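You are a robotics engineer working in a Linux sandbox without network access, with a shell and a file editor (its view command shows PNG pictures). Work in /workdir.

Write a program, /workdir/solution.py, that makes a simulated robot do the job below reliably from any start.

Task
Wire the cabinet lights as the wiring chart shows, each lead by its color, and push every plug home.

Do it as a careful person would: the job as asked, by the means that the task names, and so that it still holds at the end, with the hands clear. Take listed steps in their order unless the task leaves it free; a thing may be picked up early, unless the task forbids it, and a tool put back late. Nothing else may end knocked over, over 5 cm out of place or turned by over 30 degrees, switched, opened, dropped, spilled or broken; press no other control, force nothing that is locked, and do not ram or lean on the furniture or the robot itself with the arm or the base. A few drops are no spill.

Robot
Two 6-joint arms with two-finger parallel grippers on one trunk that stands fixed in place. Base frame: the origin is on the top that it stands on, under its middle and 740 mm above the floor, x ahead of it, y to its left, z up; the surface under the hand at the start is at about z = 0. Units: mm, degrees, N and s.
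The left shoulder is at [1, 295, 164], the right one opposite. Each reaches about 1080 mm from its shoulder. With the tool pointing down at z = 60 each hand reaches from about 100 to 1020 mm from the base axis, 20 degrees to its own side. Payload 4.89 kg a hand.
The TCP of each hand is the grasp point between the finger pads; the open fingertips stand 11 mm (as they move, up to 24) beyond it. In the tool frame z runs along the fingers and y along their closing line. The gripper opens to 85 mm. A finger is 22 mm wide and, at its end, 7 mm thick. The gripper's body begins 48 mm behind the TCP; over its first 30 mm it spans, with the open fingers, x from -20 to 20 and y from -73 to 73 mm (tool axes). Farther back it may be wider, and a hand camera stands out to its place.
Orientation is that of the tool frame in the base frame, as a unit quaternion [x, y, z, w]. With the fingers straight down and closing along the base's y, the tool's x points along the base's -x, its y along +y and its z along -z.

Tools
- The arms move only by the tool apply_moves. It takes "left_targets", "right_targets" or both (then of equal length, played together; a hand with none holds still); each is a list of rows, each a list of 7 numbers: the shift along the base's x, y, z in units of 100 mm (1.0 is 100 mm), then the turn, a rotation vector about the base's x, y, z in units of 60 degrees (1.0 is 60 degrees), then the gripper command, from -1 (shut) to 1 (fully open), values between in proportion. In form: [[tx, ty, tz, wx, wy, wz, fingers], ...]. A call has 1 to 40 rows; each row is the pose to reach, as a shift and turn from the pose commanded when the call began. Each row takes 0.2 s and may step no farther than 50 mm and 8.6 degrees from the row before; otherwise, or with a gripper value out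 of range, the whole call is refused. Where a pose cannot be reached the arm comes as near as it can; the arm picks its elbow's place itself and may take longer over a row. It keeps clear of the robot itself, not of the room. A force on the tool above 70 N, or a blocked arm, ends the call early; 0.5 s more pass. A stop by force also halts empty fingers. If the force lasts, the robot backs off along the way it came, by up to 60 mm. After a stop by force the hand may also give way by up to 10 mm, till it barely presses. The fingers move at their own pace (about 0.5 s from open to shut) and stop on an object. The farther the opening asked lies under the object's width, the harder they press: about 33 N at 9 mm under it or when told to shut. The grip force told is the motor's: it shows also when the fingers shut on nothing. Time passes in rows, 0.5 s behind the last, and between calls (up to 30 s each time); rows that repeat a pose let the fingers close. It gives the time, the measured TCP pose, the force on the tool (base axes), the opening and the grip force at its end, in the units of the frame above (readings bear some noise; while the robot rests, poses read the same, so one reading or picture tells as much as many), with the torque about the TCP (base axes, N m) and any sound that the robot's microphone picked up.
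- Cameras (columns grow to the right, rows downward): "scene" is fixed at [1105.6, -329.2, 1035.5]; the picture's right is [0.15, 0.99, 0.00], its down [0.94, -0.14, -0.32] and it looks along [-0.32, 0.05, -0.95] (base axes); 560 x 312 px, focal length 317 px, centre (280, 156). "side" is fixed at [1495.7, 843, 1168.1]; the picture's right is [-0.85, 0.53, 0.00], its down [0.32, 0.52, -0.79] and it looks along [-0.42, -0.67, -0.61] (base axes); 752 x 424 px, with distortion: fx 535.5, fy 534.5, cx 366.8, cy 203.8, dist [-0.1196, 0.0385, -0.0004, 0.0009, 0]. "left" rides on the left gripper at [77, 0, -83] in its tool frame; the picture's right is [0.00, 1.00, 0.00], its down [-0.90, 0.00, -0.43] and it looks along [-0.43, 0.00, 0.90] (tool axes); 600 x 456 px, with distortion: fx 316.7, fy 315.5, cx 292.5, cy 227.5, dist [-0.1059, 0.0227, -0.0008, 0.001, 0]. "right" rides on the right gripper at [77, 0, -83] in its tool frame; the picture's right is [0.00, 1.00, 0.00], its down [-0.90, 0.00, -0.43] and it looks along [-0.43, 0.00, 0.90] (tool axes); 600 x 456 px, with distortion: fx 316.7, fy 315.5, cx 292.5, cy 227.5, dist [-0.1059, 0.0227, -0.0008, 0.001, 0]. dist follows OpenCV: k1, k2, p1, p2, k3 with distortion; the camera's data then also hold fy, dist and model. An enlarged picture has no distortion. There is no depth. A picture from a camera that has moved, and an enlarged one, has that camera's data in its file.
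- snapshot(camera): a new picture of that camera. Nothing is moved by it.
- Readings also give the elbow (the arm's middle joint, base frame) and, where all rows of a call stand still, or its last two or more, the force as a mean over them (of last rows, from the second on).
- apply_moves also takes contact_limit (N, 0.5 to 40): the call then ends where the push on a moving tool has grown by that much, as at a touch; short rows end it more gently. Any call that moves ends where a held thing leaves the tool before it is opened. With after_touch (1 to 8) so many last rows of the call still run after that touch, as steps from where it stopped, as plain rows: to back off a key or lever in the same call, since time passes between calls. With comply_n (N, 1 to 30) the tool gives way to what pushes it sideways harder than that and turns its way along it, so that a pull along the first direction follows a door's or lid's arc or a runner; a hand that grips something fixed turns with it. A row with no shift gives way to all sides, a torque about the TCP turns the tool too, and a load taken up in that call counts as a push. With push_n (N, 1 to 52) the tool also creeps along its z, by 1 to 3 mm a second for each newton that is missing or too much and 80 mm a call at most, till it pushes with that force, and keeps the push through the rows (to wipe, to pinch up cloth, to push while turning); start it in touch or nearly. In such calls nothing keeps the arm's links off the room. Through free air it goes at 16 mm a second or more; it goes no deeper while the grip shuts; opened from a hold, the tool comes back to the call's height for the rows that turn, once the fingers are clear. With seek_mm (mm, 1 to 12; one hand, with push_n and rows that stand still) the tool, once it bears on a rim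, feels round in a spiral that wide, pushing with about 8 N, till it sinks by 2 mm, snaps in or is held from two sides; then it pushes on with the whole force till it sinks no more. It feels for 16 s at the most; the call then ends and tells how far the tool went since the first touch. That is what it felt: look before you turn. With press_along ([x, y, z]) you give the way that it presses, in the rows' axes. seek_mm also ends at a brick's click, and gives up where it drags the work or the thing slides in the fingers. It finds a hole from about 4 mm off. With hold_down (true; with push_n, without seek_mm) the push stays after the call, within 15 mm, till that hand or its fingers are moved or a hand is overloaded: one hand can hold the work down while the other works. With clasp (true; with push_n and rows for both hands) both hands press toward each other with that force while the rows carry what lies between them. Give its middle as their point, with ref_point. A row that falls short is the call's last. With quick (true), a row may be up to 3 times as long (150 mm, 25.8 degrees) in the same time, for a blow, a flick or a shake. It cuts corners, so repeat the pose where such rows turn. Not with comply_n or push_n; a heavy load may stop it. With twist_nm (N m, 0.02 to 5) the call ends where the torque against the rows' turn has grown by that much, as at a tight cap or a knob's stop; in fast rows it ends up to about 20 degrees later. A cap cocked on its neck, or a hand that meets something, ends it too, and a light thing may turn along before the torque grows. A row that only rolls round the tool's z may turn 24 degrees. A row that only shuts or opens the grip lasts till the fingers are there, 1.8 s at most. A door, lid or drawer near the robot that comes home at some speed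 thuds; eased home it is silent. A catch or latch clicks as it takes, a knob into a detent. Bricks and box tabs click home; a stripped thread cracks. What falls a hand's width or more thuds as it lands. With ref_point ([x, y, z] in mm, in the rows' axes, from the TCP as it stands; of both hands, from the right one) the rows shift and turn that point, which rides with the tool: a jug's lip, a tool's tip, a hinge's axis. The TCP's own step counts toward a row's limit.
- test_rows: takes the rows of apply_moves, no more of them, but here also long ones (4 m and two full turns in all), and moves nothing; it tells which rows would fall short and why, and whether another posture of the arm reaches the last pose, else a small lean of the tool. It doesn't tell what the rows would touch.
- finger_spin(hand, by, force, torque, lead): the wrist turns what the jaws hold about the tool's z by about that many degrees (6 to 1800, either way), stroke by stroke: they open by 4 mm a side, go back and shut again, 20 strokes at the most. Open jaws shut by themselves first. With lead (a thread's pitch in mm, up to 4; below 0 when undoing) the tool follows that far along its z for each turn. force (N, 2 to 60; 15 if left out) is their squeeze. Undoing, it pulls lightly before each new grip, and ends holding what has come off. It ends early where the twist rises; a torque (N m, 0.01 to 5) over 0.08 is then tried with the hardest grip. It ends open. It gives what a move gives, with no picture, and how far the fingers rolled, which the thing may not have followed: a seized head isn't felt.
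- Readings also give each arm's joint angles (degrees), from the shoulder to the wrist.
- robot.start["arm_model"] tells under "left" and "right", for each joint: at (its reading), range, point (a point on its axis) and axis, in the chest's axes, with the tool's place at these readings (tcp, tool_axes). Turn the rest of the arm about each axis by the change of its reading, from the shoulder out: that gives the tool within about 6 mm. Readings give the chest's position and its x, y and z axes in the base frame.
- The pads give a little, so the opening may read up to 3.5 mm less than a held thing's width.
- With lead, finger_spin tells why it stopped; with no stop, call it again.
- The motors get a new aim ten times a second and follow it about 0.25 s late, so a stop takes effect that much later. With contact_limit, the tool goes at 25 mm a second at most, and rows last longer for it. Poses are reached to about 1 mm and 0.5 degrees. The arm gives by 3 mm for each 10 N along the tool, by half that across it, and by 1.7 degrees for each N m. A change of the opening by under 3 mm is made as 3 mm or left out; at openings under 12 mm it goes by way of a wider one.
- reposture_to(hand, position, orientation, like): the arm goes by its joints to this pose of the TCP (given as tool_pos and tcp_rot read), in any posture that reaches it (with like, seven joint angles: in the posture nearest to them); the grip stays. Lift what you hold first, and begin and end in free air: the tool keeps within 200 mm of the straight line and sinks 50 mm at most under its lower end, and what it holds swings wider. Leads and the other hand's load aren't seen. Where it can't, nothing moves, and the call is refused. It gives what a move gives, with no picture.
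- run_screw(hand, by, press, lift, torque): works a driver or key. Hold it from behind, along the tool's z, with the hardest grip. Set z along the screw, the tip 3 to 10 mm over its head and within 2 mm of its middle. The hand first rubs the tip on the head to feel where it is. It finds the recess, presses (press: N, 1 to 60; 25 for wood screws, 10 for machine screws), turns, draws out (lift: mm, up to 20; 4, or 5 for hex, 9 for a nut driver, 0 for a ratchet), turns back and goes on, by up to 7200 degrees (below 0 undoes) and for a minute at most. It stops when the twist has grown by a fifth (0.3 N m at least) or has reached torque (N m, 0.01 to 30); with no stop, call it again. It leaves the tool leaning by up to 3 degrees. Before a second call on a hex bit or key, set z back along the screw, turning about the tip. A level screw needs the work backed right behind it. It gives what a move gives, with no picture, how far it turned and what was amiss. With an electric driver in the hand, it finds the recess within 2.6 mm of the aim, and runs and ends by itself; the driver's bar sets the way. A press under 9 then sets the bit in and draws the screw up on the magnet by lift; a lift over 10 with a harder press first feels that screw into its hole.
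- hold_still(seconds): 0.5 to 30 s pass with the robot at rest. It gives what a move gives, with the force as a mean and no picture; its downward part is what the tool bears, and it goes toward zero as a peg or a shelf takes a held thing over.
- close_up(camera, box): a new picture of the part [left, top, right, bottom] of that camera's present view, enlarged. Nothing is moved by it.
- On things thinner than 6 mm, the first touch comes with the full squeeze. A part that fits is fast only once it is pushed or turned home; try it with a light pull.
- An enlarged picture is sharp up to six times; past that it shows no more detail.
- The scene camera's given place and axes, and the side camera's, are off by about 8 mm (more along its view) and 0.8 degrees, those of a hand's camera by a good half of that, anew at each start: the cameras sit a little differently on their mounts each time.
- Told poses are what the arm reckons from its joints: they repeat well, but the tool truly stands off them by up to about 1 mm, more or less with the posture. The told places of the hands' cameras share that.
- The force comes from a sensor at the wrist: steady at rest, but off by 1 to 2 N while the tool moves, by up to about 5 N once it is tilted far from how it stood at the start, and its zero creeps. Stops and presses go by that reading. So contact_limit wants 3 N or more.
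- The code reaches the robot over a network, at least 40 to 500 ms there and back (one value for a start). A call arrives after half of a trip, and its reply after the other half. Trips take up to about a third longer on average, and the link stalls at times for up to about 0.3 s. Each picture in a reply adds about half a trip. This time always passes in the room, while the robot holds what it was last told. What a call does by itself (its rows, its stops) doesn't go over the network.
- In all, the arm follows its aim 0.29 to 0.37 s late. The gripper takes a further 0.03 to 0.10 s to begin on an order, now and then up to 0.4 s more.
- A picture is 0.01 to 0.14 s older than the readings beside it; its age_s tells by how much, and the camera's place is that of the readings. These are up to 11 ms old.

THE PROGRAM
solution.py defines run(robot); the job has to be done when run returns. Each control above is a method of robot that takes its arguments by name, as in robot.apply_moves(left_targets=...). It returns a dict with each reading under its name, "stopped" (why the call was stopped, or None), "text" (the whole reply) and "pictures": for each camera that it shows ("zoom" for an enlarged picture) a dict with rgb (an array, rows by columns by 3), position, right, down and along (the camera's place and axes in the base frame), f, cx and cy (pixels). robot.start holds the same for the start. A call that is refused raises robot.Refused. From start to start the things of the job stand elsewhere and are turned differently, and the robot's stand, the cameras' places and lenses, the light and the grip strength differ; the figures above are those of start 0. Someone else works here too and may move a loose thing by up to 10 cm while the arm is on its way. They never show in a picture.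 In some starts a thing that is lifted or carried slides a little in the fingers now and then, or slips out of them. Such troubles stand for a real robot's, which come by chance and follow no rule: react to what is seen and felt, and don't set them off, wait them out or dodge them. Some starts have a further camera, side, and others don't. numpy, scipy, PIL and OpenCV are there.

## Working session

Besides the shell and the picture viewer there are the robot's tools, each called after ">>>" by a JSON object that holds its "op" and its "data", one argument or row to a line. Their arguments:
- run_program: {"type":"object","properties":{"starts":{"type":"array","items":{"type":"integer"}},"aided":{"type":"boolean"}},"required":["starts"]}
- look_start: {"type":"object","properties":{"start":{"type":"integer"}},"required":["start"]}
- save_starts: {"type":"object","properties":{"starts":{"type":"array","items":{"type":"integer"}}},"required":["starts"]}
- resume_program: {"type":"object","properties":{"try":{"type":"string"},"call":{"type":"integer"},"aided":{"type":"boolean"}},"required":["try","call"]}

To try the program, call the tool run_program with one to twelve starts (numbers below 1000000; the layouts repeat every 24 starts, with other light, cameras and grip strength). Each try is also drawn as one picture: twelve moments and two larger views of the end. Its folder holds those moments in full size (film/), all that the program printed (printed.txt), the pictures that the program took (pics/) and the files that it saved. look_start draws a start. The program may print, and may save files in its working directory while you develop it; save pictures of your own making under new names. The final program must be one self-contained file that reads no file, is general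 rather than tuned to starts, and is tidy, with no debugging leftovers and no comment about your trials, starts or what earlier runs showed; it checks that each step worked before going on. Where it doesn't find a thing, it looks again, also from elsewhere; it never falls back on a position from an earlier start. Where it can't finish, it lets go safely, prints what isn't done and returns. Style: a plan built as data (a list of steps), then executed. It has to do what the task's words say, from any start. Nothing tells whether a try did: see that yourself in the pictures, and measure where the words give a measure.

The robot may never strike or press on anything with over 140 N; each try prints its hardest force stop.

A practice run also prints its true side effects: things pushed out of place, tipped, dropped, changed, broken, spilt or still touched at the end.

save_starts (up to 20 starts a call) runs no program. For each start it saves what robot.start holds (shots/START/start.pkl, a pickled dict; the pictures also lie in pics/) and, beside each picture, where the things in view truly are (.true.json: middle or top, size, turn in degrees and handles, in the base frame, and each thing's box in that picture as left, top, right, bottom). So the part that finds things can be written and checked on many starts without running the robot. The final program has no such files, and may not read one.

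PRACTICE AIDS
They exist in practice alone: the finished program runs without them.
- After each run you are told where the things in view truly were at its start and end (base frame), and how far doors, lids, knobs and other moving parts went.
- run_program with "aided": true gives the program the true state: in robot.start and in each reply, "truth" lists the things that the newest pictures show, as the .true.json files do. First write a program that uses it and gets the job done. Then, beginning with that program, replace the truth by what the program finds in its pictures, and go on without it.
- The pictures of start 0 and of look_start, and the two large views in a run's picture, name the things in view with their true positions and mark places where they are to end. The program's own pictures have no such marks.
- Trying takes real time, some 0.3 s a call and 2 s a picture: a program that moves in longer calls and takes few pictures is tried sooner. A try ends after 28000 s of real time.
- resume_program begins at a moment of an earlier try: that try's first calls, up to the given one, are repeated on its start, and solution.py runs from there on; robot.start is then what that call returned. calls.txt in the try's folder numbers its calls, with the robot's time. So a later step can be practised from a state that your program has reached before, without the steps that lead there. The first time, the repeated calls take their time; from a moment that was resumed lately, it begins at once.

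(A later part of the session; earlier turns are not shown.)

View /workdir/runs/028_start44/film.png

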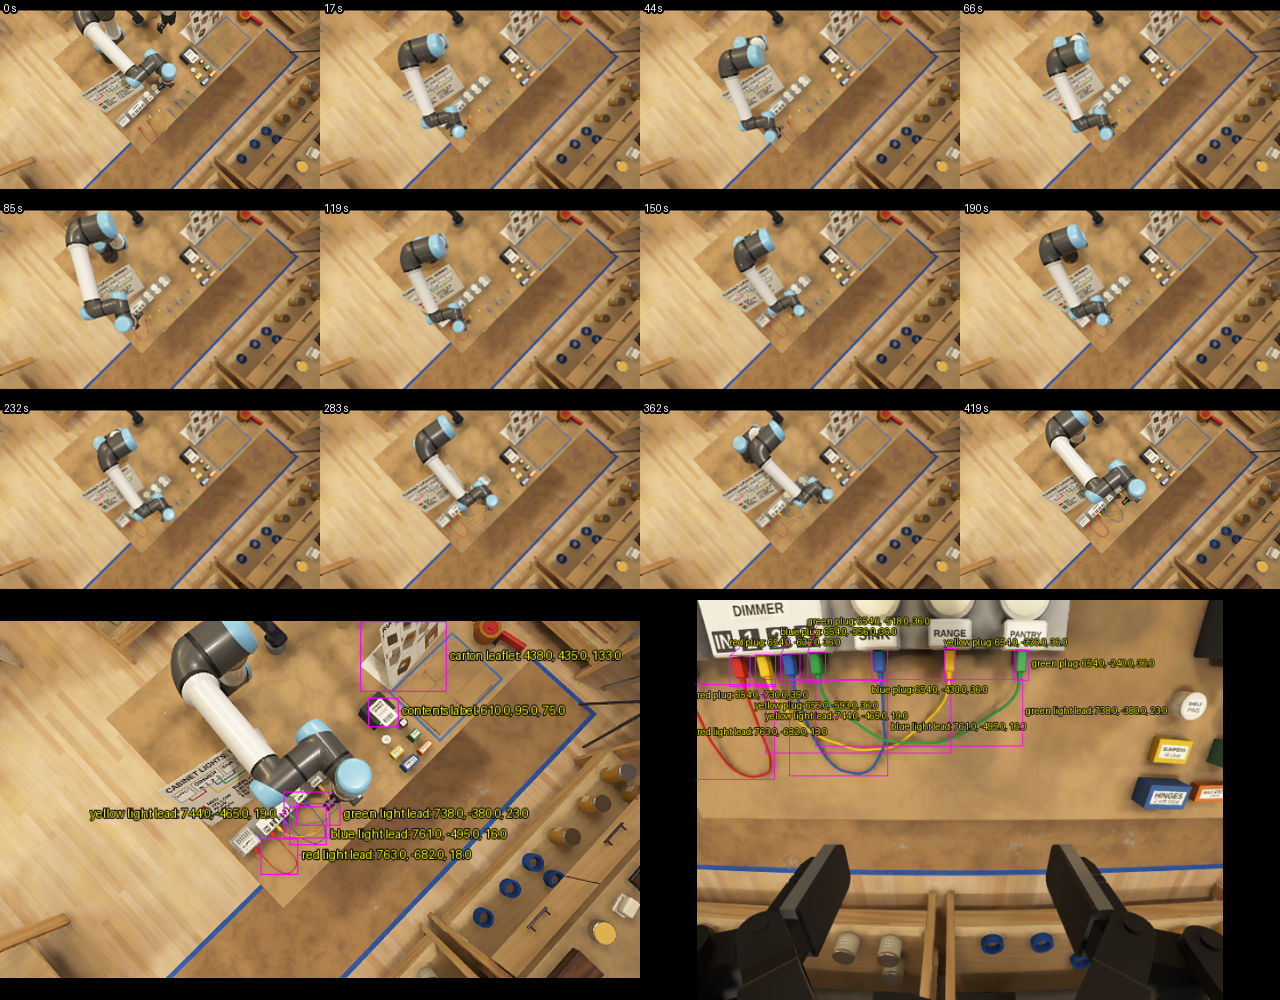

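```bash
cd /workdir && cat build.sh && ./build.sh final && wc -l solution.py && grep -n "note(\|DEBUG\|log_move\|truth\|open(" solution.py; python -c "import ast;ast.parse(open('solution.py').read())"
```

```text
#!/bin/bash
cd /workdir
if [ "$1" = final ]; then cat src/*.py | grep -v '#DEBUG' > solution.py; else cat src/*.py dev/dbg.py > solution.py; fi
cat src/*.py | grep -v '#DEBUG' > dev/S.py
python -m py_compile solution.py && wc -l solution.py
1277 solution.py
1277 solution.py
```

```bash
cd /workdir && sed -n 1,520p solution.py
```

```text
"""Wire the cabinet lights as the wiring chart shows and push every plug home.

The right hand does the work and its camera does the looking. The program finds the rail, calibrates
the camera on it, finds the sockets, reads the chart, builds a list of steps and carries them out.
Lengths are in mm, angles in degrees and forces in N.
"""
from dataclasses import dataclass
from itertools import combinations, permutations, product

import cv2
import numpy as np
from scipy.ndimage import gaussian_filter1d, map_coordinates
from scipy.optimize import least_squares
from scipy.spatial.transform import Rotation

COLORS = ("red", "yellow", "blue", "green")
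SOCKETS = ("SUPPLY", "IN", "1", "2", "3", "SINK", "RANGE", "PANTRY")  # in order, on the rail and the chart
UP = np.array([0.0, 0.0, 1.0])
BURNT = 245  # a color channel that reads more may be cut off

# The rail. Its frame: u out of the socket faces, v along them from the dimmer's middle, z up.
RAIL_TOP, RAIL_DEPTH, PLATE_TOP = 55.3, 105.0, 21.0
PLATE_END, DEVICE_END = 66.0, 48.0  # how far the plate and the devices go on beyond the outer sockets
LABEL_U, LABEL_PITCH, LABEL_HALF = -18.9, 38.0, np.array([12.9, 13.9])
SOCKET_Z, SOCKET_RADIUS = 36.0, 3.35

# The chart. Its frame: origin under the middle of its top edge, x toward its reader.
CHART_TOP, CHART_HALF, CHART_LEAN, TERMINAL_Z = 265.0, 210.0, 29.0, 180.0

# A plug. Its frame: origin in the middle of the body, x toward the cord.
BODY, HALF, PIN, BOOT = 14.0, 7.0, 9.5, 10.0  # half length and half width of the body; lengths
SLACK = 250.0  # a plug that is carried farther than this from its mate drags it along
STIFF = 30.0  # so much of the cord behind the boot is stiff enough to lever a seated plug out

# The hand. Its frame: origin at the TCP, x away from the camera, y the closing line, z toward the wrist.
HAND_IN_TOOL = Rotation.from_euler("y", 180, degrees=True)
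CAMERA_IN_HAND, CAMERA_RADIUS = np.array([-77.0, 0.0, 83.0]), 30.0
FINGERTIP, FINGER_HALF, FULLY_OPEN = 24.0, 11.0, 85.0
YAW_LIMIT = 140.0  # the wrist turns so far either way, wherever the hand is
IN_HAND_BOX = [205, 180, 380, 340]  # the part of the hand's picture that shows a held plug

# The motions.
SAFE_Z, CLEAR_Z = 360.0, 115.0  # at these heights the hand passes over the chart, and over the rail
LIFT = 58.0  # from so high over a grasp the hand goes straight down
LANE, CARRY_Z = 75.0, 58.0  # a plug is carried so far in front of the rail, and so high
READY = 30.0  # so far out from home a plug is looked at before it goes in
FLUSH = 0.6  # a seated plug that stands out farther is pushed again
TRIES, ROUNDS = 5, 3


class Trouble(Exception):
    """Something did not work."""


def wrap(angle):
    return (angle + 180.0) % 360.0 - 180.0


def ramp(values, low, high):
    return np.clip((values - low) / (high - low), 0, 1)


def block(rows, columns):
    return np.ones((rows, columns), np.uint8)


def grid(origin, across, down, columns, rows):
    """Points of a plane, laid out like the pixels of a picture."""
    return origin + np.arange(rows)[:, None, None] * down + np.arange(columns)[None, :, None] * across


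class Frame:
    """A place and a turn. frame @ other is other, given in frame, in the frame's own parent."""

    def __init__(self, origin, yaw=0.0, pitch=0.0, roll=0.0, rotation=None):
        self.origin = np.array(origin, float)
        if rotation is None:
            rotation = Rotation.from_euler("ZYX", [yaw, pitch, roll], degrees=True)
        self.rotation, self.axes = rotation, rotation.as_matrix()

    @property
    def angles(self):
        return self.rotation.as_euler("ZYX", degrees=True)

    @property
    def yaw(self):
        return float(self.angles[0])

    def world(self, points):
        return np.asarray(points, float) @ self.axes.T + self.origin

    def local(self, points):
        return (np.asarray(points, float) - self.origin) @ self.axes

    def distance(self, other):
        return float(np.linalg.norm(self.origin - other.origin))

    def shifted(self, shift):
        return Frame(self.origin + shift, rotation=self.rotation)

    def raised(self, height):
        return self.shifted(max(height - self.origin[2], 0) * UP)

    def inverse(self):
        return Frame(self.local([0, 0, 0]), rotation=self.rotation.inv())

    def __matmul__(self, other):
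        return Frame(self.world(other.origin), rotation=self.rotation * other.rotation)


class Box:
    """A box between two corners in a frame."""

    def __init__(self, frame, low, high):
        self.frame, self.low, self.high = frame, np.array(low, float), np.array(high, float)

    @property
    def corners(self):
        return self.frame.world(list(product(*zip(self.low, self.high))))

    def distance(self, points):
        local = self.frame.local(points)
        return np.linalg.norm(local - np.clip(local, self.low, self.high), axis=-1)

    def hides(self, eye, points):
        """Whether it stands between the eye and these points."""
        start = self.frame.local(eye)
        ways = self.frame.local(points) - start + 1e-9
        first, second = (self.low - start) / ways, (self.high - start) / ways
        return np.minimum(first, second).max(axis=-1) < np.minimum(np.maximum(first, second).min(axis=-1), 1)


class View:
    """A picture with its camera's geometry. mount corrects the told place: a shift and a turn."""

    def __init__(self, picture, mount):
        self.rgb = np.asarray(picture["rgb"], np.float32)
        self.grey = self.rgb.mean(axis=2)
        self.size = np.array(self.grey.shape[::-1])
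        self.told_place = np.array(picture["position"], float)
        told = np.array([picture["right"], picture["down"], picture["along"]], float).T
        self.told_axes = Rotation.from_matrix(told).as_matrix()
        self.focal = np.array([picture["f"], picture.get("fy", picture["f"])], float)
        self.centre = np.array([picture["cx"], picture["cy"]], float) - 0.5
        self.dist = np.array(picture.get("dist", np.zeros(5)), float)
        self.colors, self.white = {}, None
        self.remount(mount)

    def remount(self, mount):
        self.place = self.told_place + self.told_axes @ mount[:3]
        self.axes = self.told_axes @ Rotation.from_rotvec(mount[3:], degrees=True).as_matrix()

    def project(self, points):
        """Pixels of these points; those far out of view land far outside the picture."""
        q = (np.asarray(points, float) - self.place) @ self.axes
        depth = np.maximum(q[..., 2], 1e-3)
        x, y = q[..., 0] / depth, q[..., 1] / depth
        k1, k2, p1, p2, k3 = self.dist
        r2 = np.minimum(x * x + y * y, 2.5)
        gain = 1 + r2 * (k1 + r2 * (k2 + r2 * k3))
        bent = np.stack([x * gain + 2 * p1 * x * y + p2 * (r2 + 2 * x * x),
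                         y * gain + p1 * (r2 + 2 * y * y) + 2 * p2 * x * y], axis=-1)
        return np.clip(bent * self.focal + self.centre, -9999, 9999)

    def shows(self, points, margin):
        pixels = self.project(points)
        return bool(np.all((pixels > margin) & (pixels < self.size - margin)))

    def rays(self, pixels):
        """Directions through these pixels, in the camera's own axes."""
        pixels = np.asarray(pixels, float)
        flat = ((pixels - self.centre) / self.focal).reshape(-1, 1, 2)
        straight = cv2.undistortPointsIter(flat, np.eye(3), self.dist, None, None, (3, 30, 1e-9))
        return np.concatenate([straight.reshape(pixels.shape), np.ones(pixels.shape[:-1] + (1,))], axis=-1)

    def hit(self, rays, point, normal):
        """Where these rays meet a plane."""
        ways = rays @ self.axes.T
        return self.place + ways * (((point - self.place) @ normal) / (ways @ normal))[..., None]

    def sample(self, image, points, outside=0.0):
        """The image's values at a grid of points."""
        pixels = self.project(points).astype(np.float32)
        return cv2.remap(image, pixels[..., 0], pixels[..., 1], cv2.INTER_LINEAR,
                         borderMode=cv2.BORDER_CONSTANT, borderValue=outside)

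    def other_colors(self, color):
        return np.max([mask for name, mask in self.colors.items() if name != color], axis=0)


# ---------------------------------------------------------------- the arm

class Arm:
    """One arm: moves its hand to absolute poses and knows which poses it can take."""

    def __init__(self, robot, side):
        self.robot, self.side, self.reply = robot, side, robot.start
        self.model = robot.start["arm_model"][side]
        self.chest = np.array(robot.start["chest position"], float)
        self.shoulder = self.chest + self.model["point"][0]
        self.aim, self.aim_opening = self.pose, min(self.opening, FULLY_OPEN)
        self.heard = set()  # the sounds since this set was last cleared

    def reading(self, name):
        return np.array(self.reply[f"{self.side}_{name}"], float)

    @property
    def pose(self):
        return Frame(self.reading("tool_pos"), rotation=Rotation.from_quat(self.reading("tcp_rot")) * HAND_IN_TOOL)

    @property
    def opening(self):
        return float(self.reading("opening"))

    def rows(self, poses):
        """The straight ways through these poses, cut into steps that a call takes."""
        rows, last = [], self.aim
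        for pose in poses:
            shift, turn = pose.origin - last.origin, pose.angles - last.angles
            count = int(np.ceil(max(np.linalg.norm(shift) / 45, np.abs(turn).sum() / 8, 0.5) - 1e-6))
            parts = np.arange(1, count + 1) / count
            rows += [Frame(last.origin + shift * part, *(last.angles + turn * part)) for part in parts]
            last = pose
        return rows

    def move(self, *poses, opening=None, rest=0, **options):
        """Go through these poses of the hand, then rest for so many rows. True if nothing stopped it."""
        rows = self.rows(poses) + [poses[-1] if poses else self.aim] * rest
        self.aim_opening = self.aim_opening if opening is None else opening
        while rows:
            count = 1
            while count < min(len(rows), 40) and (rows[count].rotation * self.aim.rotation.inv()).magnitude() < 2.9:
                count += 1
            if not self.play(rows[:count], options):
                return False
            rows = rows[count:]
        return True

    def play(self, rows, options):
        targets = [[*((row.origin - self.aim.origin) / 100).tolist(),
                    *((row.rotation * self.aim.rotation.inv()).as_rotvec(degrees=True) / 60).tolist(),
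                    float(2 * self.aim_opening / FULLY_OPEN - 1)] for row in rows]
        self.reply = self.robot.apply_moves(**{f"{self.side}_targets": targets}, **options)
        sounds = " ".join(line for line in self.reply["text"].splitlines() if line.startswith("heard"))
        self.heard |= {sound for sound in ("snap", "pop") if sound in sounds}
        arrived = not self.reply["stopped"] and self.pose.distance(rows[-1]) < 15
        self.aim = rows[-1] if arrived else self.pose
        return arrived

    def travel(self, *poses, **options):
        """Move through free air, never stretching the arm straight, and drop any drift of the aim."""
        rows = [next(filter(self.reaches, self.drawn_in(row)), row) for row in self.rows(poses)]
        arrived = self.move(*rows, rest=1, **options)
        self.aim = self.pose
        return arrived

    def drawn_in(self, pose):
        """The pose, and then poses ever nearer to the shoulder."""
        inward = (self.shoulder - pose.origin) * [1, 1, 0]
        return (pose.shifted(inward * shift / np.linalg.norm(inward)) for shift in range(0, 250, 10))

    def grip(self, opening):
        self.move(opening=opening, rest=1)

    def chain(self, angles):
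        """Joint points, joint axes, tool position and tool axes at these joint angles."""
        turn, shift, points, axes = np.eye(3), self.chest, [], []
        for angle, zero, point, axis in zip(angles, self.model["at"], self.model["point"], self.model["axis"]):
            points.append(turn @ point + shift)
            axes.append(turn @ axis)
            spin = cv2.Rodrigues(axes[-1] * np.radians(angle - zero))[0]
            turn, shift = spin @ turn, spin @ (shift - points[-1]) + points[-1]
        tcp, tool = turn @ self.model["tcp"] + shift, turn @ np.array(self.model["tool_axes"]).T
        return np.array(points), np.array(axes), tcp, tool

    def posture(self, pose):
        """Joint angles for a pose of the hand, or None where the elbow would be all but straight."""
        angles, wanted = np.array(self.model["at"], float), pose.rotation * HAND_IN_TOOL
        for _ in range(40):
            points, axes, tcp, tool = self.chain(angles)
            error = np.concatenate([pose.origin - tcp, 300 * (wanted * Rotation.from_matrix(tool.T)).as_rotvec()])
            if np.linalg.norm(error) < 0.5:
                return angles
            jacobian = np.hstack([np.cross(axes, tcp - points), 300 * axes]).T
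            change = np.degrees(np.linalg.lstsq(jacobian, error, rcond=None)[0])
            angles += change * min(1.0, 25 / np.abs(change).max())
            angles[3] = max(angles[3], 22.0)
        return None

    def reaches(self, pose):
        return self.posture(pose) is not None

    def spheres(self, pose):
        """Spheres (x, y, z, radius) that cover the arm, the hand and its camera; None out of reach."""
        angles = self.posture(pose)
        if angles is None:
            return None
        points, axes, _, _ = self.chain(angles)
        outer_elbow = points[3] + axes[3] * ((points[1] - points[3]) @ axes[3])
        parts = ((points[1], outer_elbow, 60), (outer_elbow, points[3], 65), (points[3], points[4], 48),
                 (points[4], points[5], 55), (points[5], points[6], 55), (points[6], pose.world([0, 0, 30]), 60),
                 (pose.world([0, 0, 120]), pose.world(CAMERA_IN_HAND), 35))
        return np.vstack([np.linspace([*a, radius], [*b, radius], 12) for a, b, radius in parts])

# ---------------------------------------------------------------- the rail and its sockets

def match_labels(view, around, reach, yaws):
    """Find the dimmer's row of four dark labels near a guess of the rail. Gives (score, rail)."""
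    inner = np.log(cv2.GaussianBlur(view.grey, (0, 0), 0.7) + 10)
    pattern = np.ones((34, 158), np.float32)
    for k in range(4):
        pattern[4:30, 8 + 38 * k:36 + 38 * k] = 0
    best = (-1.0, around)
    for yaw in yaws:
        frame = Frame(around.origin, around.yaw + yaw)
        corner = frame.world([LABEL_U - 16.5 - reach[0], -78.5 - reach[1], RAIL_TOP])
        points = grid(corner, frame.axes[:, 1], frame.axes[:, 0], 158 + 2 * reach[1], 34 + 2 * reach[0])
        flat = cv2.morphologyEx(view.sample(inner, points, 4.0), cv2.MORPH_OPEN, block(1, 7))
        scores = cv2.matchTemplate(flat, pattern, cv2.TM_CCOEFF_NORMED)
        scores *= cv2.matchTemplate(flat, pattern, cv2.TM_CCOEFF) > 0.045 * pattern.size
        _, score, _, (column, row) = cv2.minMaxLoc(scores)
        if score > best[0]:
            best = (score, Frame(frame.world([row - reach[0], column - reach[1], 0]), frame.yaw))
    return best


def label_edges(view, rail, reach):
    """Points on the labels' edges: their rays, the axis across each edge and its place on that axis."""
    pixels, axes, places = [], [], []
    offsets = np.arange(-reach, reach + 0.01, 0.1)
    for k in range(4):
        middle = np.array([LABEL_U, (k - 1.5) * LABEL_PITCH, RAIL_TOP])
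        for axis, sign in ((0, 1), (0, -1), (1, 1), (1, -1)):
            for along in (-9, -3, 3, 9):
                points = np.tile(middle, (len(offsets), 1))
                points[:, 1 - axis] += along
                points[:, axis] += sign * (LABEL_HALF[axis] + offsets)
                line = view.project(rail.world(points))
                profile = map_coordinates(view.grey, line[:, ::-1].T, order=1, cval=np.nan)
                slope = gaussian_filter1d(profile, 5, order=1, mode="nearest")
                peak = int(np.argmax(slope))
                if np.isnan(profile).any() or not 3 < peak < len(offsets) - 4:
                    continue
                if profile[peak:].max() > 1.5 * profile[:peak].min() + 10:
                    pixels.append(line[peak])
                    axes.append(axis)
                    places.append(middle[axis] + sign * LABEL_HALF[axis])
    if len(pixels) < 16:
        return None
    return view.rays(pixels), np.array(axes), np.array(places)


def find_holes(view, rail):
    """Rays to the dark round holes that show in the plane of the socket faces."""
    pitch = 0.5
    points = grid(rail.world([0, -320, SOCKET_Z + 14]), rail.axes[:, 1] * pitch, -UP * pitch, 1640, 57)
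    face = view.sample(view.grey, points)
    radius = np.hypot(*np.mgrid[-13:14, -13:14]) * pitch
    disc = (radius > SOCKET_RADIUS).astype(np.float32)
    scores = cv2.matchTemplate(cv2.copyMakeBorder(face, *[13] * 4, cv2.BORDER_REPLICATE), disc, cv2.TM_CCOEFF_NORMED)
    peaks = (scores > 0.72) & (scores == cv2.dilate(scores, block(21, 21)))
    holes = []
    for row, column in zip(*np.nonzero(peaks[13:-13, 13:-13])):
        patch = face[row:row + 27, column:column + 27]
        rim, core = patch[(radius > 5) & (radius < 6.6)], patch[radius < 2].mean()
        if core < 0.7 * np.percentile(rim, 5) and np.median(rim) - core > 10:
            weight = np.clip(np.median(rim) * 0.8 - patch, 0, None) * (radius < 5)
            holes.append(np.tensordot(weight, points[row:row + 27, column:column + 27], 2) / weight.sum())
    return view.rays(view.project(holes)) if holes else np.zeros((0, 3))


def on_face(view, rays, rail):
    return rail.local(view.hit(rays, rail.origin, rail.axes[:, 0]))


def group_holes(views, holes, rail):
    """Sort the holes of all views into sockets. Gives the sockets' v, in order."""
    found = [on_face(view, rays, rail) for view, rays in zip(views, holes)]
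    along = np.sort([v for _, v, z in np.vstack(found) if abs(z - SOCKET_Z) < 4])
    groups = np.split(along, np.nonzero(np.diff(along) > 10)[0] + 1)
    return np.array([np.median(group) for group in groups if len(group)])


def adjust(mount, rail, sockets, edge_sets, hole_sets):
    """Fit the camera's mount, the rail and its sockets to all that was seen. Also gives the misfit."""
    matched = []
    for view, rays in hole_sets:
        seen = on_face(view, rays, rail)
        gaps = np.hypot(seen[:, 1:2] - sockets, seen[:, 2:3] - SOCKET_Z)
        near = gaps.min(axis=1) < 5
        matched.append((view, rays[near], gaps.argmin(axis=1)[near]))

    def misfit(x):
        trial, parts = Frame([x[6], x[7], 0], x[8]), [x[:3] / 30, x[3:6] / 3]
        for view, (rays, axes, places) in edge_sets:
            view.remount(x[:6])
            seen = trial.local(view.hit(rays, RAIL_TOP * UP, UP))
            parts.append((seen[np.arange(len(axes)), axes] - places) * 150 / (view.place[2] - RAIL_TOP))
        for view, rays, index in matched:
            view.remount(x[:6])
            seen = on_face(view, rays, trial)
            parts += [2 * (seen[:, 1] - x[9:][index]), 2 * (seen[:, 2] - SOCKET_Z)]
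        return np.concatenate(parts)

    fit = least_squares(misfit, [*mount, *rail.origin[:2], rail.yaw, *sockets], loss="cauchy", f_scale=0.7)
    return fit.x[:6], Frame([*fit.x[6:8], 0], fit.x[8]), fit.x[9:], float(np.median(np.abs(fit.fun)))


# ---------------------------------------------------------------- colors and the chart

class Palette:
    """Tells the leads' colors apart for this camera and light. The rail, where it isn't burnt out, serves as grey."""

    def __init__(self, view, rail):
        along, out = rail.axes[:, 1], rail.axes[:, 0]
        top = view.sample(view.rgb, grid(rail.world([15 - RAIL_DEPTH, -180, 40]), along, out, 460, 85)).reshape(-1, 3)
        sound = (top < BURNT) & (top[:, 1:2] < BURNT)
        self.gain = (np.sum(top[:, 1:2] * sound, axis=0) / np.sum(top * sound, axis=0)).astype(np.float32)
        bench = view.sample(view.rgb, grid(rail.world([20, -120, 0]), along, out, 240, 60))
        self.bench_yellow = float(np.median(self.scores(bench)["yellow"]))

    def scores(self, rgb):
        """How red, yellow, blue and green each pixel is. A burnt-out channel is at least as bright as its neighbor."""
        red, green, blue = cv2.split(rgb * self.gain)
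        burnt = np.moveaxis(rgb > BURNT, -1, 0)
        green = np.maximum(green, blue * burnt[1])
        red, blue = np.maximum(red, green * burnt[0]), np.maximum(blue, green * burnt[2])
        scale = np.maximum(np.maximum(red, green), blue) + 20
        return {"red": np.minimum(red - 2 * green + blue, red - blue) / scale,
                "yellow": (np.minimum(green, 3 * red - 2 * green) - blue) / np.maximum(green + 20, 0.7 * scale),
                "blue": (blue - np.maximum(red, green)) / scale,
                "green": (green - np.maximum(red, blue)) / scale}

    def paint(self, view):
        """Give the view a soft mask, 0 to 1, for each color and one for what is white."""
        smooth = cv2.GaussianBlur(view.rgb, (0, 0), 0.6)
        scores, balanced = self.scores(smooth), np.where(smooth > BURNT, 255, smooth * self.gain)
        view.white = ramp(balanced.min(axis=2) - 0.74 * balanced.max(axis=2), 8, 20)
        limits = {"red": (0.08, 0.28), "yellow": (self.bench_yellow + 0.11, self.bench_yellow + 0.26),
                  "blue": (0.08, 0.25), "green": (0.03, 0.21)}
        view.colors = {color: ramp(scores[color], *limits[color]) for color in COLORS}
        glare = view.rgb[..., 1] > BURNT  # it washes out the top of a yellow plug
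        disc = cv2.getStructuringElement(cv2.MORPH_ELLIPSE, (17, 17))
        view.colors["yellow"][glare] = cv2.morphologyEx(view.colors["yellow"], cv2.MORPH_CLOSE, disc)[glare]
        return view


def read_chart(view, rail):
    """Follow the chart's colored lines. Gives ({color: its two sockets}, the chart's frame), or None."""
    paper = cv2.dilate(cv2.GaussianBlur(view.rgb, (0, 0), 1), block(15, 15))
    black = np.all(view.rgb < 0.42 * paper, axis=2)
    ways = {}
    for color, mask in view.colors.items():
        ink = ((mask > 0.35) & ~black).astype(np.uint8)
        patches = cv2.dilate(cv2.morphologyEx(ink, cv2.MORPH_OPEN, block(8, 14)), block(9, 9))
        _, pieces, sizes, _ = cv2.connectedComponentsWithStats(ink & (1 - patches))
        long_enough = np.maximum(sizes[:, cv2.CC_STAT_WIDTH], sizes[:, cv2.CC_STAT_HEIGHT]) >= 15
        rows, columns = np.nonzero((pieces > 0) & long_enough[pieces])
        if len(rows) < 30:
            return None
        rays = view.rays(np.stack([columns, rows], axis=1))
        behind = rail.local(view.hit(rays, PLATE_TOP * UP, UP))[:, 0] < -RAIL_DEPTH - 25
        ways[color] = rays[behind]
    if min(len(rays) for rays in ways.values()) < 30:
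        return None

    # The lines run level, so they line up best when seen along the board; their tops give its place.
    level = view.hit(np.vstack(list(ways.values())), TERMINAL_Z * UP, UP)
    yaws = rail.yaw + np.arange(-35, 35.1, 0.5)
    depths = [Frame([0, 0, 0], yaw).local(level)[:, 0] for yaw in yaws]
    best = int(np.argmax([np.sum(np.bincount(((depth - depth.min()) / 2).astype(int)) ** 2.0) for depth in depths]))
    slope = np.tan(np.radians(CHART_LEAN))
    across = Frame([0, 0, 0], yaws[best])
    top_edge = np.percentile(depths[best], 1) - (CHART_TOP - TERMINAL_Z) * slope
    ends = []
    for color, rays in ways.items():
        ink = across.local(view.hit(rays, across.world([top_edge, 0, CHART_TOP]), across.world([1, 0, slope])))
        ink = ink[ink[:, 2] > TERMINAL_Z - 58]
        stubs = np.sort(ink[ink[:, 2] > TERMINAL_Z - 9, 1])
        stubs = [group for group in np.split(stubs, np.nonzero(np.diff(stubs) > 8)[0] + 1) if len(group) > 3]
        if len(stubs) != 2 or np.abs(np.percentile(ink[:, 1], [2, 98]) - [s.mean() for s in stubs]).max() > 8:
            return None
        ends += [(stub.mean(), color) for stub in stubs]
    ends.sort()
    wiring = {color: [index for index, end in enumerate(ends) if end[1] == color] for color in COLORS}
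    return wiring, Frame(across.world([top_edge, (ends[0][0] + ends[-1][0]) / 2, 0]), yaws[best])


# ---------------------------------------------------------------- plugs in pictures

def ring(x, radius):
    angles = np.arange(12) * np.pi / 6
    return np.stack([np.full(12, x), radius * np.cos(angles), radius * np.sin(angles)], axis=1)


def octagon(x, half):
    corners = ((half, half - 2), (half - 2, half))
    return np.array([[x, a * y, b * z] for (y, z), a, b in product(corners, (1, -1), (1, -1))])


BODY_SHAPE = np.vstack([octagon(-BODY, HALF - 1.5), octagon(2 - BODY, HALF),
                        octagon(BODY - 2, HALF), octagon(BODY, HALF - 1.5)])
BOOT_SHAPE = np.vstack([ring(BODY, 4.0), ring(BODY + BOOT, 2.9)])
CORD_SHAPE = np.vstack([ring(BODY + BOOT, 1.75), ring(BODY + BOOT + 6, 1.75)])
PIN_SHAPE = np.vstack([ring(-BODY, 2.75), ring(2.5 - BODY - PIN, 2.75), ring(-BODY - PIN, 1.6)])


@dataclass
class Plug:
    color: str
    frame: Frame
    match: float

    def distance(self, other):
        return self.frame.distance(other.frame)


def cover(view, points, pixels, soft):
    """How far these pixels lie in the outline of a convex thing, 0 to 1, over an edge so many pixels soft."""
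    corners = view.project(points)
```

```bash
cd /workdir && sed -n 520,900p solution.py
```

```text
    corners = view.project(points)
    corners = corners[cv2.convexHull(corners.astype(np.float32), returnPoints=False)[:, 0]]
    sides = np.roll(corners, -1, axis=0) - corners
    normals = sides[:, ::-1] * [1, -1] / (np.linalg.norm(sides, axis=1, keepdims=True) + 1e-9)
    outside = (pixels @ normals.T - np.sum(corners * normals, axis=1)).max(axis=1)
    return np.clip(0.5 - outside / soft, 0, 1)


def outline(view, frame, pixels, soft):
    """The colored part of a plug at this frame, as the view would show it."""
    body, boot, cord, pin = (cover(view, frame.world(shape), pixels, soft)
                             for shape in (BODY_SHAPE, BOOT_SHAPE, CORD_SHAPE, PIN_SHAPE))
    colored = np.maximum(body, np.maximum(boot, cord))
    return colored * (1 - pin) if frame.local(view.place)[0] < -BODY else colored


def fit_plug(view, color, frame_at, stiffness, boxes):
    """Fit the parameters of frame_at, each held to zero by its stiffness, to what these boxes leave in sight."""
    stiffness, numbers, plug = np.array(stiffness, float), np.zeros(len(stiffness)), None
    scale = view.focal[0] / np.linalg.norm(frame_at(numbers).origin - view.place)
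    others = view.other_colors(color)
    for soft in (5.0, max(0.8, 2.0 / scale)):
        frame, stride = frame_at(numbers), max(1, int(0.4 * scale))
        side = HALF + 2.0 + soft
        around = Box(frame, [-BODY - PIN - 2, -side, -HALF], [BODY + BOOT + 4, side, HALF]).corners
        corners = view.project(around)
        low = np.clip(corners.min(axis=0), 0, view.size).astype(int)
        high = np.clip(corners.max(axis=0), 0, view.size).astype(int)
        pixels = np.mgrid[low[0]:high[0]:stride, low[1]:high[1]:stride].reshape(2, -1).T
        weight = cover(view, around, pixels, 1.0) * (1 - others[pixels[:, 1], pixels[:, 0]])
        pixels, weight = pixels[weight > 0.3], weight[weight > 0.3]
        if len(pixels) >= 100:
            spots = view.hit(view.rays(pixels), frame.origin, frame.axes[:, 2])
            in_sight = ~np.any([box.hides(view.place, spots) for box in boxes], axis=0)
            pixels, weight = pixels[in_sight], weight[in_sight]
        if len(pixels) < 100:
            return Plug(color, frame, 0.0)
        seen = cv2.GaussianBlur(view.colors[color], (0, 0), 0.28 * soft * scale)[pixels[:, 1], pixels[:, 0]]

        def misfit(x):
            return np.concatenate([weight * (outline(view, frame_at(x), pixels, soft * scale) - seen),
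                                   np.repeat(stiffness * x, 25) * scale / stride / 5])

        numbers = least_squares(misfit, numbers, loss="soft_l1", f_scale=0.3, method="dogbox",
                                xtol=1e-3, ftol=1e-3, max_nfev=20).x
        drawn = weight * outline(view, frame_at(numbers), pixels, soft * scale)
        match = np.minimum(drawn, weight * seen).sum() / (np.maximum(drawn, weight * seen).sum() + 1e-6)
        in_view = drawn.sum() * (stride / scale) ** 2 / (4 * BODY * HALF)
        plug = Plug(color, frame_at(numbers), float(match * min(1.0, 0.6 + in_view)))
    return plug


def plug_patterns():
    """Top views of a plug at every 15 degrees: positive on it, negative around it."""
    x, y = np.mgrid[-32:33, -32:33]
    for yaw in range(0, 360, 15):
        along, across, _ = np.moveaxis(Frame([0, 0, 0], yaw).local(np.stack([x, y, 0 * x], axis=-1)), -1, 0)
        body = (np.abs(along) <= BODY) & (np.abs(across) <= HALF)
        tail = (along > BODY) & (along < 32) & (np.abs(across) <= 2.5)
        near = ((np.abs(along) <= BODY + 4) & (np.abs(across) <= HALF + 4)) | ((along > 0) & (np.abs(across) <= 7))
        around = (np.abs(along) < 28) & (np.abs(across) < 17) & ~near
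        yield yaw, ((body | tail) / np.sum(body | tail) - around / np.sum(around)).astype(np.float32)


def white_beside(view, plug, boxes):
    """How white it is on either side of a find: the colored rim of a box has its label there, a plug has not."""
    shares = []
    for side in (1, -1):
        strip = plug.frame.world(grid([-BODY, side * (HALF + 2), 0], [1, 0, 0], [0, side, 0], int(2 * BODY), 18))
        known = np.any([box.hides(view.place, strip) | (box.distance(strip) < 8) for box in boxes], axis=0)
        shares.append(np.mean(view.sample(view.white, strip, outside=0.5) * ~known))
    return max(shares)


def find_plugs(view, rail, boxes):
    """The plugs that lie on the bench in this view; boxes are the known things that may hide some of it."""
    points = grid(rail.world([-200, -380, HALF]), rail.axes[:, 1], rail.axes[:, 0], 1060, 480)
    patterns, plugs = list(plug_patterns()), []
    for color in COLORS:
        flat = view.sample(view.colors[color], points)
        blobs = cv2.GaussianBlur(flat, (0, 0), 5)
        seeds = (blobs > 0.42) & (blobs == cv2.dilate(blobs, block(9, 9))) & (cv2.blur(flat, (41, 41)) < 0.62)
        padded = cv2.copyMakeBorder(flat, *[44] * 4, cv2.BORDER_CONSTANT)
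        for row, column in zip(*np.nonzero(seeds)):
            spot = points[row, column]
            offsets = [np.abs(plug.frame.local(spot)) for plug in plugs if plug.color == color]
            if any(box.hides(view.place, spot) for box in boxes) or any(
                    along < BODY + 3 and across < HALF + 3 for along, across, _ in offsets):
                continue
            patch = padded[row:row + 89, column:column + 89]
            score, (right, down), yaw = max((*cv2.minMaxLoc(cv2.matchTemplate(patch, pattern, cv2.TM_CCORR))[1::2], yaw)
                                            for yaw, pattern in patterns)
            if score < 0.45:
                continue
            guesses = [Frame(spot + rail.axes @ [down - 12, right - 12, 0], rail.yaw + yaw + turn) for turn in (0, 180)]
            plug = max((fit_plug(view, color, lambda x: guess @ Frame([x[0], x[1], 0], 3 * x[2]), [0, 0, 0], boxes)
                        for guess in guesses), key=lambda fitted: fitted.match)
            whole = view.shows(plug.frame.world([[-BODY, 0, 0], [BODY + BOOT, 0, 0]]), 3)
            new = all(plug.distance(other) > 10 for other in plugs)
            if whole and new and plug.match > 0.69 and white_beside(view, plug, boxes) < 0.28:
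                plugs.append(plug)
    return plugs

# ---------------------------------------------------------------- what is known of the bench

class Bench:
    """Looks around with the hand's camera and keeps what it has found."""

    def __init__(self, robot, arm):
        self.robot, self.arm, self.mount = robot, arm, np.zeros(6)
        self.rail = self.sockets = self.chart = self.wiring = self.palette = None
        self.loose = []  # the plugs last seen lying on the bench
        self.seated = {}  # socket: the color of the plug in it

    def allows(self, pose):
        """Whether the arm reaches this pose and stays clear of the chart."""
        spheres = self.arm.spheres(pose)
        if spheres is None:
            return False
        return self.chart is None or bool(np.all(self.chart.distance(spheres[:, :3]) > spheres[:, 3] + 8))

    def within_reach(self, pose):
        """The pose, drawn toward the shoulder as far as is needed."""
        for nearer in self.arm.drawn_in(pose):
            if self.allows(nearer):
                return nearer
        raise Trouble("a pose is out of reach")

    def picture(self, box=None):
        if box is None:
            view = View(self.robot.snapshot(camera=self.arm.side)["pictures"][self.arm.side], self.mount)
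        else:
            view = View(self.robot.close_up(camera=self.arm.side, box=box)["pictures"]["zoom"], self.mount)
        return self.palette.paint(view) if self.palette else view

    def look(self, place, yaw=0.0, pitch=0.0):
        """Take a picture with the camera at, or near, this place in the rail's frame."""
        pose = self.rail @ Frame(place, yaw, pitch) @ Frame(-CAMERA_IN_HAND)
        self.arm.travel(self.within_reach(pose), opening=FULLY_OPEN)
        return self.picture()

    def survey(self):
        """Find the rail, calibrate the camera on its labels, read the chart and measure the sockets."""
        views = [self.find_rail(), self.look([-120, 30, 430], pitch=30), self.look([-40, 0, 230])]
        self.calibrate(views)
        self.palette = Palette(views[0], self.rail)
        self.find_wiring(self.palette.paint(views[1]))
        self.find_sockets(views)

    def find_rail(self):
        for ahead, left in ((620, -20), (580, 200), (580, -240), (760, -20), (480, -20)):
            spot = (self.arm.shoulder + [ahead, left, 0]) * [1, 1, 0]
            self.arm.travel(Frame(spot + SAFE_Z * UP), opening=FULLY_OPEN)
            view = self.picture()
            score, self.rail = match_labels(view, Frame(spot + [20, 0, 0]), (200, 300), np.arange(-24, 25, 2))
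            if score > 0.6:
                return view
        raise Trouble("the rail isn't found")

    def calibrate(self, views, sockets=(), holes=()):
        """Fit the camera's mount and the rail to the labels in these views, and to any holes. Gives the sockets."""
        labelled = []
        for view in views:
            score, rail = match_labels(view, self.rail, (25, 25), (-2, 0, 2))
            edges = label_edges(view, rail, 3) if score > 0.55 else None
            labelled += [(view, edges)] if edges else []
        if not labelled:
            raise Trouble("the dimmer's labels can't be made out")
        self.mount, self.rail, sockets, misfit = adjust(self.mount, self.rail, sockets, labelled, holes)
        if misfit > 0.8:
            raise Trouble("the views of the rail don't agree")
        for view in views:
            view.remount(self.mount)
        return sockets

    def find_wiring(self, view):
        reading = read_chart(view, self.rail)
        for place in ([-120, -60, 450], [-120, 120, 450], [-60, 30, 480], [-170, 30, 480]):
            reading = reading or read_chart(self.look(place, pitch=30), self.rail)
        if reading is None:
            raise Trouble("the chart can't be read")
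        self.wiring, top = reading
        length = CHART_TOP / np.cos(np.radians(CHART_LEAN))
        self.chart = Box(top @ Frame(CHART_TOP * UP, pitch=-CHART_LEAN), [-4, -CHART_HALF, -length], [0, CHART_HALF, 0])

    def find_sockets(self, views):
        """Look back at the socket faces, from more places if not all holes show."""
        sides = []
        for places in (([120, -40, 200], [120, 110, 200], [120, 350, 175]),
                       ([110, -110, 170], [110, 40, 170], [110, 230, 170], [110, 400, 170])):
            sides += [self.look(place, yaw=-140, pitch=-20) for place in places]
            self.calibrate(views + sides)
            holes = [find_holes(view, self.rail) for view in sides]
            sockets = group_holes(sides, holes, self.rail)
            if len(sockets) == len(SOCKETS) and np.abs(sockets[1:5] - (np.arange(4) - 1.5) * LABEL_PITCH).max() < 5:
                self.sockets = self.calibrate(views + sides, sockets, list(zip(sides, holes)))
                return
        raise Trouble("not all sockets are found")

    def seat(self, socket, out=0.0):
        """The frame of a plug that stands so far out from its home in this socket."""
        return self.rail @ Frame([BODY + out, self.sockets[socket], SOCKET_Z])

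    def beside(self, socket, plug):
        """How far a lying plug is to the side of a socket, if it is near enough to the rail to be under its lead."""
        out, aside, _ = self.seat(socket).local(plug.frame.origin)
        return abs(aside) if out < 72 else np.inf

    def fixtures(self):
        """Boxes around the rail's plate, its devices and the chart."""
        first, last = self.sockets[0], self.sockets[-1]
        return [Box(self.rail, [-RAIL_DEPTH, first - PLATE_END, 0], [-2, last + PLATE_END, PLATE_TOP]),
                Box(self.rail, [-RAIL_DEPTH, first - DEVICE_END, 0], [0, last + DEVICE_END, RAIL_TOP]), self.chart]

    def obstacles(self, plugs=()):
        """Boxes, down to the bench, around the fixtures, these loose plugs, and the seated ones with their cords."""
        parts = ((-BODY - PIN, -BODY, 3), (-BODY, BODY, HALF), (BODY, BODY + BOOT, 4))
        stiff = ((BODY + BOOT, BODY + BOOT + STIFF, 6),)
        pieces = [*product([plug.frame for plug in plugs], parts), *product(map(self.seat, self.seated), parts + stiff)]
        return self.fixtures() + [Box(frame, [front, -half, -frame.origin[2]], [rear, half, half])
                                  for frame, (front, rear, half) in pieces]

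    def overhang(self, frame):
        """How far a plug at this frame has to be drawn away from the rail before it can be lifted."""
        points, boxes = frame.world(np.vstack([PIN_SHAPE, BODY_SHAPE, BOOT_SHAPE])), self.obstacles()
        for out in range(0, 100, 10):
            if min(box.distance(points + out * self.rail.axes[:, 0]).min() for box in boxes) > 4:
                return out
        return 0

    def note_plugs(self, view):
        """Bring the list of loose plugs up to date with a view."""
        seated = [Box(self.seat(s), [-BODY, -HALF - 2, -HALF], [BODY + BOOT, HALF + 2, HALF]) for s in self.seated]
        found = find_plugs(view, self.rail, self.fixtures() + seated)

        def outdated(plug):
            plain = view.shows(plug.frame.origin, 60) and view.project(plug.frame.origin)[1] < 0.55 * view.size[1]
            return plain or any(other.color == plug.color and plug.distance(other) < 20 for other in found)

        self.loose = found + [plug for plug in self.loose if not outdated(plug)]
        return found

    def lead(self, color):
        """The best finds for the loose plugs of a lead, in order along the rail; None unless all are there."""
        count = 2 - list(self.seated.values()).count(color)
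        plugs = sorted((plug for plug in self.loose if plug.color == color), key=lambda plug: -plug.match)
        if len(plugs) < count:
            return None
        return sorted(plugs[:count], key=lambda plug: self.rail.local(plug.frame.origin)[1])

    def plug_for(self, step):
        """The loose plug that is to go into a step's socket, or None."""
        plugs = self.lead(step.color)
        return plugs[0 if step.socket == self.wiring[step.color][0] else -1] if plugs else None

    def forget(self, plug):
        self.loose = [other for other in self.loose if other is not plug]

    def scan(self, colors):
        """Look from one place after another until the loose plugs of these colors are found."""
        first, last, here = self.sockets[0], self.sockets[-1], self.rail.local(self.arm.pose.origin)[1]
        rounds = ([(-30, first + 120, 380), (-50, last + 40, 380)],
                  [(50, v, 280) for v in np.linspace(first - 40, last + 120, 4)],
                  [(-130, last + 170, 340), (-60, first - 120, 340)],
                  [(-10, v, 230) for v in np.linspace(first - 20, last + 150, 6)])
        for places in rounds:
            for place in sorted(places, key=lambda place: abs(place[1] - here)):
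                if all(self.lead(color) is not None for color in colors):
                    return
                self.note_plugs(self.look(place))

    def gaps(self):
        """How far each seated plug stands out from home, as seen from above; None where it is gone."""
        gaps = {}
        for group in np.split(np.arange(len(SOCKETS)), [5]):
            view = self.look([25, self.sockets[group[[0, -1]]].mean(), 200])
            for socket in set(group.tolist()) & set(self.seated):
                home, color = self.seat(socket), self.seated[socket]
                plug = fit_plug(view, color, lambda x: home @ Frame([*x, 0]), [0, 0.1], self.fixtures())
                out, aside, _ = home.local(plug.frame.origin)
                gaps[socket] = out if plug.match > 0.62 and abs(aside) < 3 and out < PIN + 2 else None
        return gaps


# ---------------------------------------------------------------- choosing a grasp

@dataclass(frozen=True)
class Grasp:
    """How the hand takes a lying plug."""

    back: float = 3.0  # where it grips, behind the body's middle; far back it takes the boot or the cord
    yaw: float = 0.0
    pitch: float = 0.0
    roll: float = 0.0
    opening: float = 24.0
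    entry: float = 0.0  # it comes down so far along the plug and slides in, which brushes a cord off it
    tips: float = 2.0  # the fingertips' height over the bench

    def hand(self, along=0.0):
        """The hand in the plug's frame."""
        pitch, roll = np.radians([self.pitch, self.roll])
        corner = FINGER_HALF * abs(np.sin(pitch)) + (self.opening / 2 + 7) * abs(np.sin(roll))
        height = FINGERTIP + (self.tips - HALF + corner) / (np.cos(pitch) * np.cos(roll))
        return Frame([self.back + along, 0, 0], self.yaw, self.pitch, self.roll) @ Frame(height * UP)

    def held(self):
        """The plug in the hand's frame, once the pads have set it square."""
        plug = self.hand().inverse()
        return Frame(plug.origin, self.yaw, plug.angles[1])


def finger_points(opening):
    """Points all over both fingers and their links, in the hand's frame."""
    thickness = ((-24, 7), (-18, 7), (-14, 13), (-2, 13), (10, 14), (18, 27), (26, 32), (36, 42), (48, 55))
    return np.array([[x, side * (opening / 2 + y), z] for z, thick in thickness for y in np.linspace(0, thick, 4)
                     for x in np.linspace(-FINGER_HALF, FINGER_HALF, 5) for side in (1, -1)])


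def clearance(hand, opening, boxes):
    """How near the fingers or the camera come to these boxes."""
    points, camera = hand.world(finger_points(opening)), hand.world(CAMERA_IN_HAND)
    return min(min(box.distance(points).min(), box.distance(camera) - CAMERA_RADIUS) for box in boxes)


def can_insert(held):
    """Whether a plug that has this frame in the hand is gripped well and can go home ahead of the fingers."""
    yaw, pitch, _ = held.angles
    device = Box(Frame([-BODY, 0, -SOCKET_Z]), [-RAIL_DEPTH, -200, 0], [0, 200, RAIL_TOP])
    firm = held.origin[2] > -FINGERTIP - 2 and abs(held.inverse().world([0, 0, -19])[0]) < 11
    return firm and abs(yaw) < 5 and abs(pitch) < 20 and clearance(held.inverse(), 2 * HALF, [device]) > 1.0


class Cords:
    """The cords that a view from above shows around a lying plug."""

    def __init__(self, view, plug):
        self.x, self.y = np.mgrid[-70:101, -30:31]
        flat, top = (plug.frame.world(np.stack([self.x, self.y, 0 * self.x + z], axis=-1)) for z in (-2, HALF))
        own = np.abs(self.y) < np.where(np.abs(self.x) < BODY + 4, HALF + 2.5, HALF)
        self.beside = (view.sample(view.other_colors(None), flat) > 0.6) & ~own
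        self.across = (view.sample(view.other_colors(plug.color), top) > 0.6) & (np.abs(self.y) < HALF)

    def between(self, front, rear):
        """The area of cord that lies across the plug's line in this stretch."""
        stretch = (self.x >= front) & (self.x <= rear)
        sides = [np.sum(self.beside & stretch & (side * self.y > 0) & (side * self.y < 14)) for side in (1, -1)]
        return np.sum(self.across & stretch) + min(sides)

    def underfoot(self, front, rear, opening):
        """The area of cord that the fingers would sweep over in this stretch."""
        return np.sum(self.beside & (self.x >= front) & (self.x <= rear) & (np.abs(self.y) < opening / 2 + 10))


def choose_grasp(plug, cords, bench, tried):
    """The plainest grasp that the arm reaches, that misses all obstacles and that differs from those tried."""
    yaw = 0.0 if abs(plug.frame.yaw) <= YAW_LIMIT else 180.0
    leans = [(pitch, 0) for pitch in (0, -8, 8, -16, 16, -24, 24)] + list(product((0, -12, 12), (-10, 10)))
    options, reach = [], FINGER_HALF + 2
    for (pitch, roll), back in product(leans, (3, 6, 12, -5, 27, 38)):
        plain = Grasp(back, yaw, pitch, roll)
        if (roll and back > BODY / 2) or not bench.allows(plug.frame @ plain.hand()):
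            continue
        cost = 0.3 * (abs(back - 3) + abs(pitch) + abs(roll)) + (0 if can_insert(plain.held()) else 15)
        for entry, opening in product((0, 20, -20, 30, -30, 42, -42), (24, 19)):
            front, rear = back + min(entry, 0) - reach, back + max(entry, 0) + reach
            tips = 1.0 if back > BODY else 4.5 if cords.underfoot(front, rear, opening) > 4 else 2.0
            grasp = Grasp(back, yaw, pitch, roll, opening, entry, tips)
            tangle = min(cords.between(back + entry - reach, back + entry + reach), 60)
            repeats = sum(abs(back + entry - other.back - other.entry) < 10 for other in tried)
            options.append((cost + 0.1 * abs(entry) + 0.5 * (24 - opening) + 0.5 * tangle + 12 * repeats, grasp))
    options.sort(key=lambda option: option[0])
    boxes = bench.obstacles([other for other in bench.loose if 10 < other.distance(plug) < 150])
    for margin, tolerance in ((2.5, 12), (0.8, np.inf)):
        for cost, grasp in options:
            if cost > options[0][0] + tolerance:
                break
            poses = [plug.frame @ grasp.hand(along) for along in {grasp.entry, grasp.entry / 2, 0}]
            if all(clearance(pose, grasp.opening, boxes) > margin for pose in poses) and all(
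                    bench.allows(pose.shifted(LIFT * UP)) for pose in poses):
                return grasp
    raise Trouble("there is no way to grip the plug")
```

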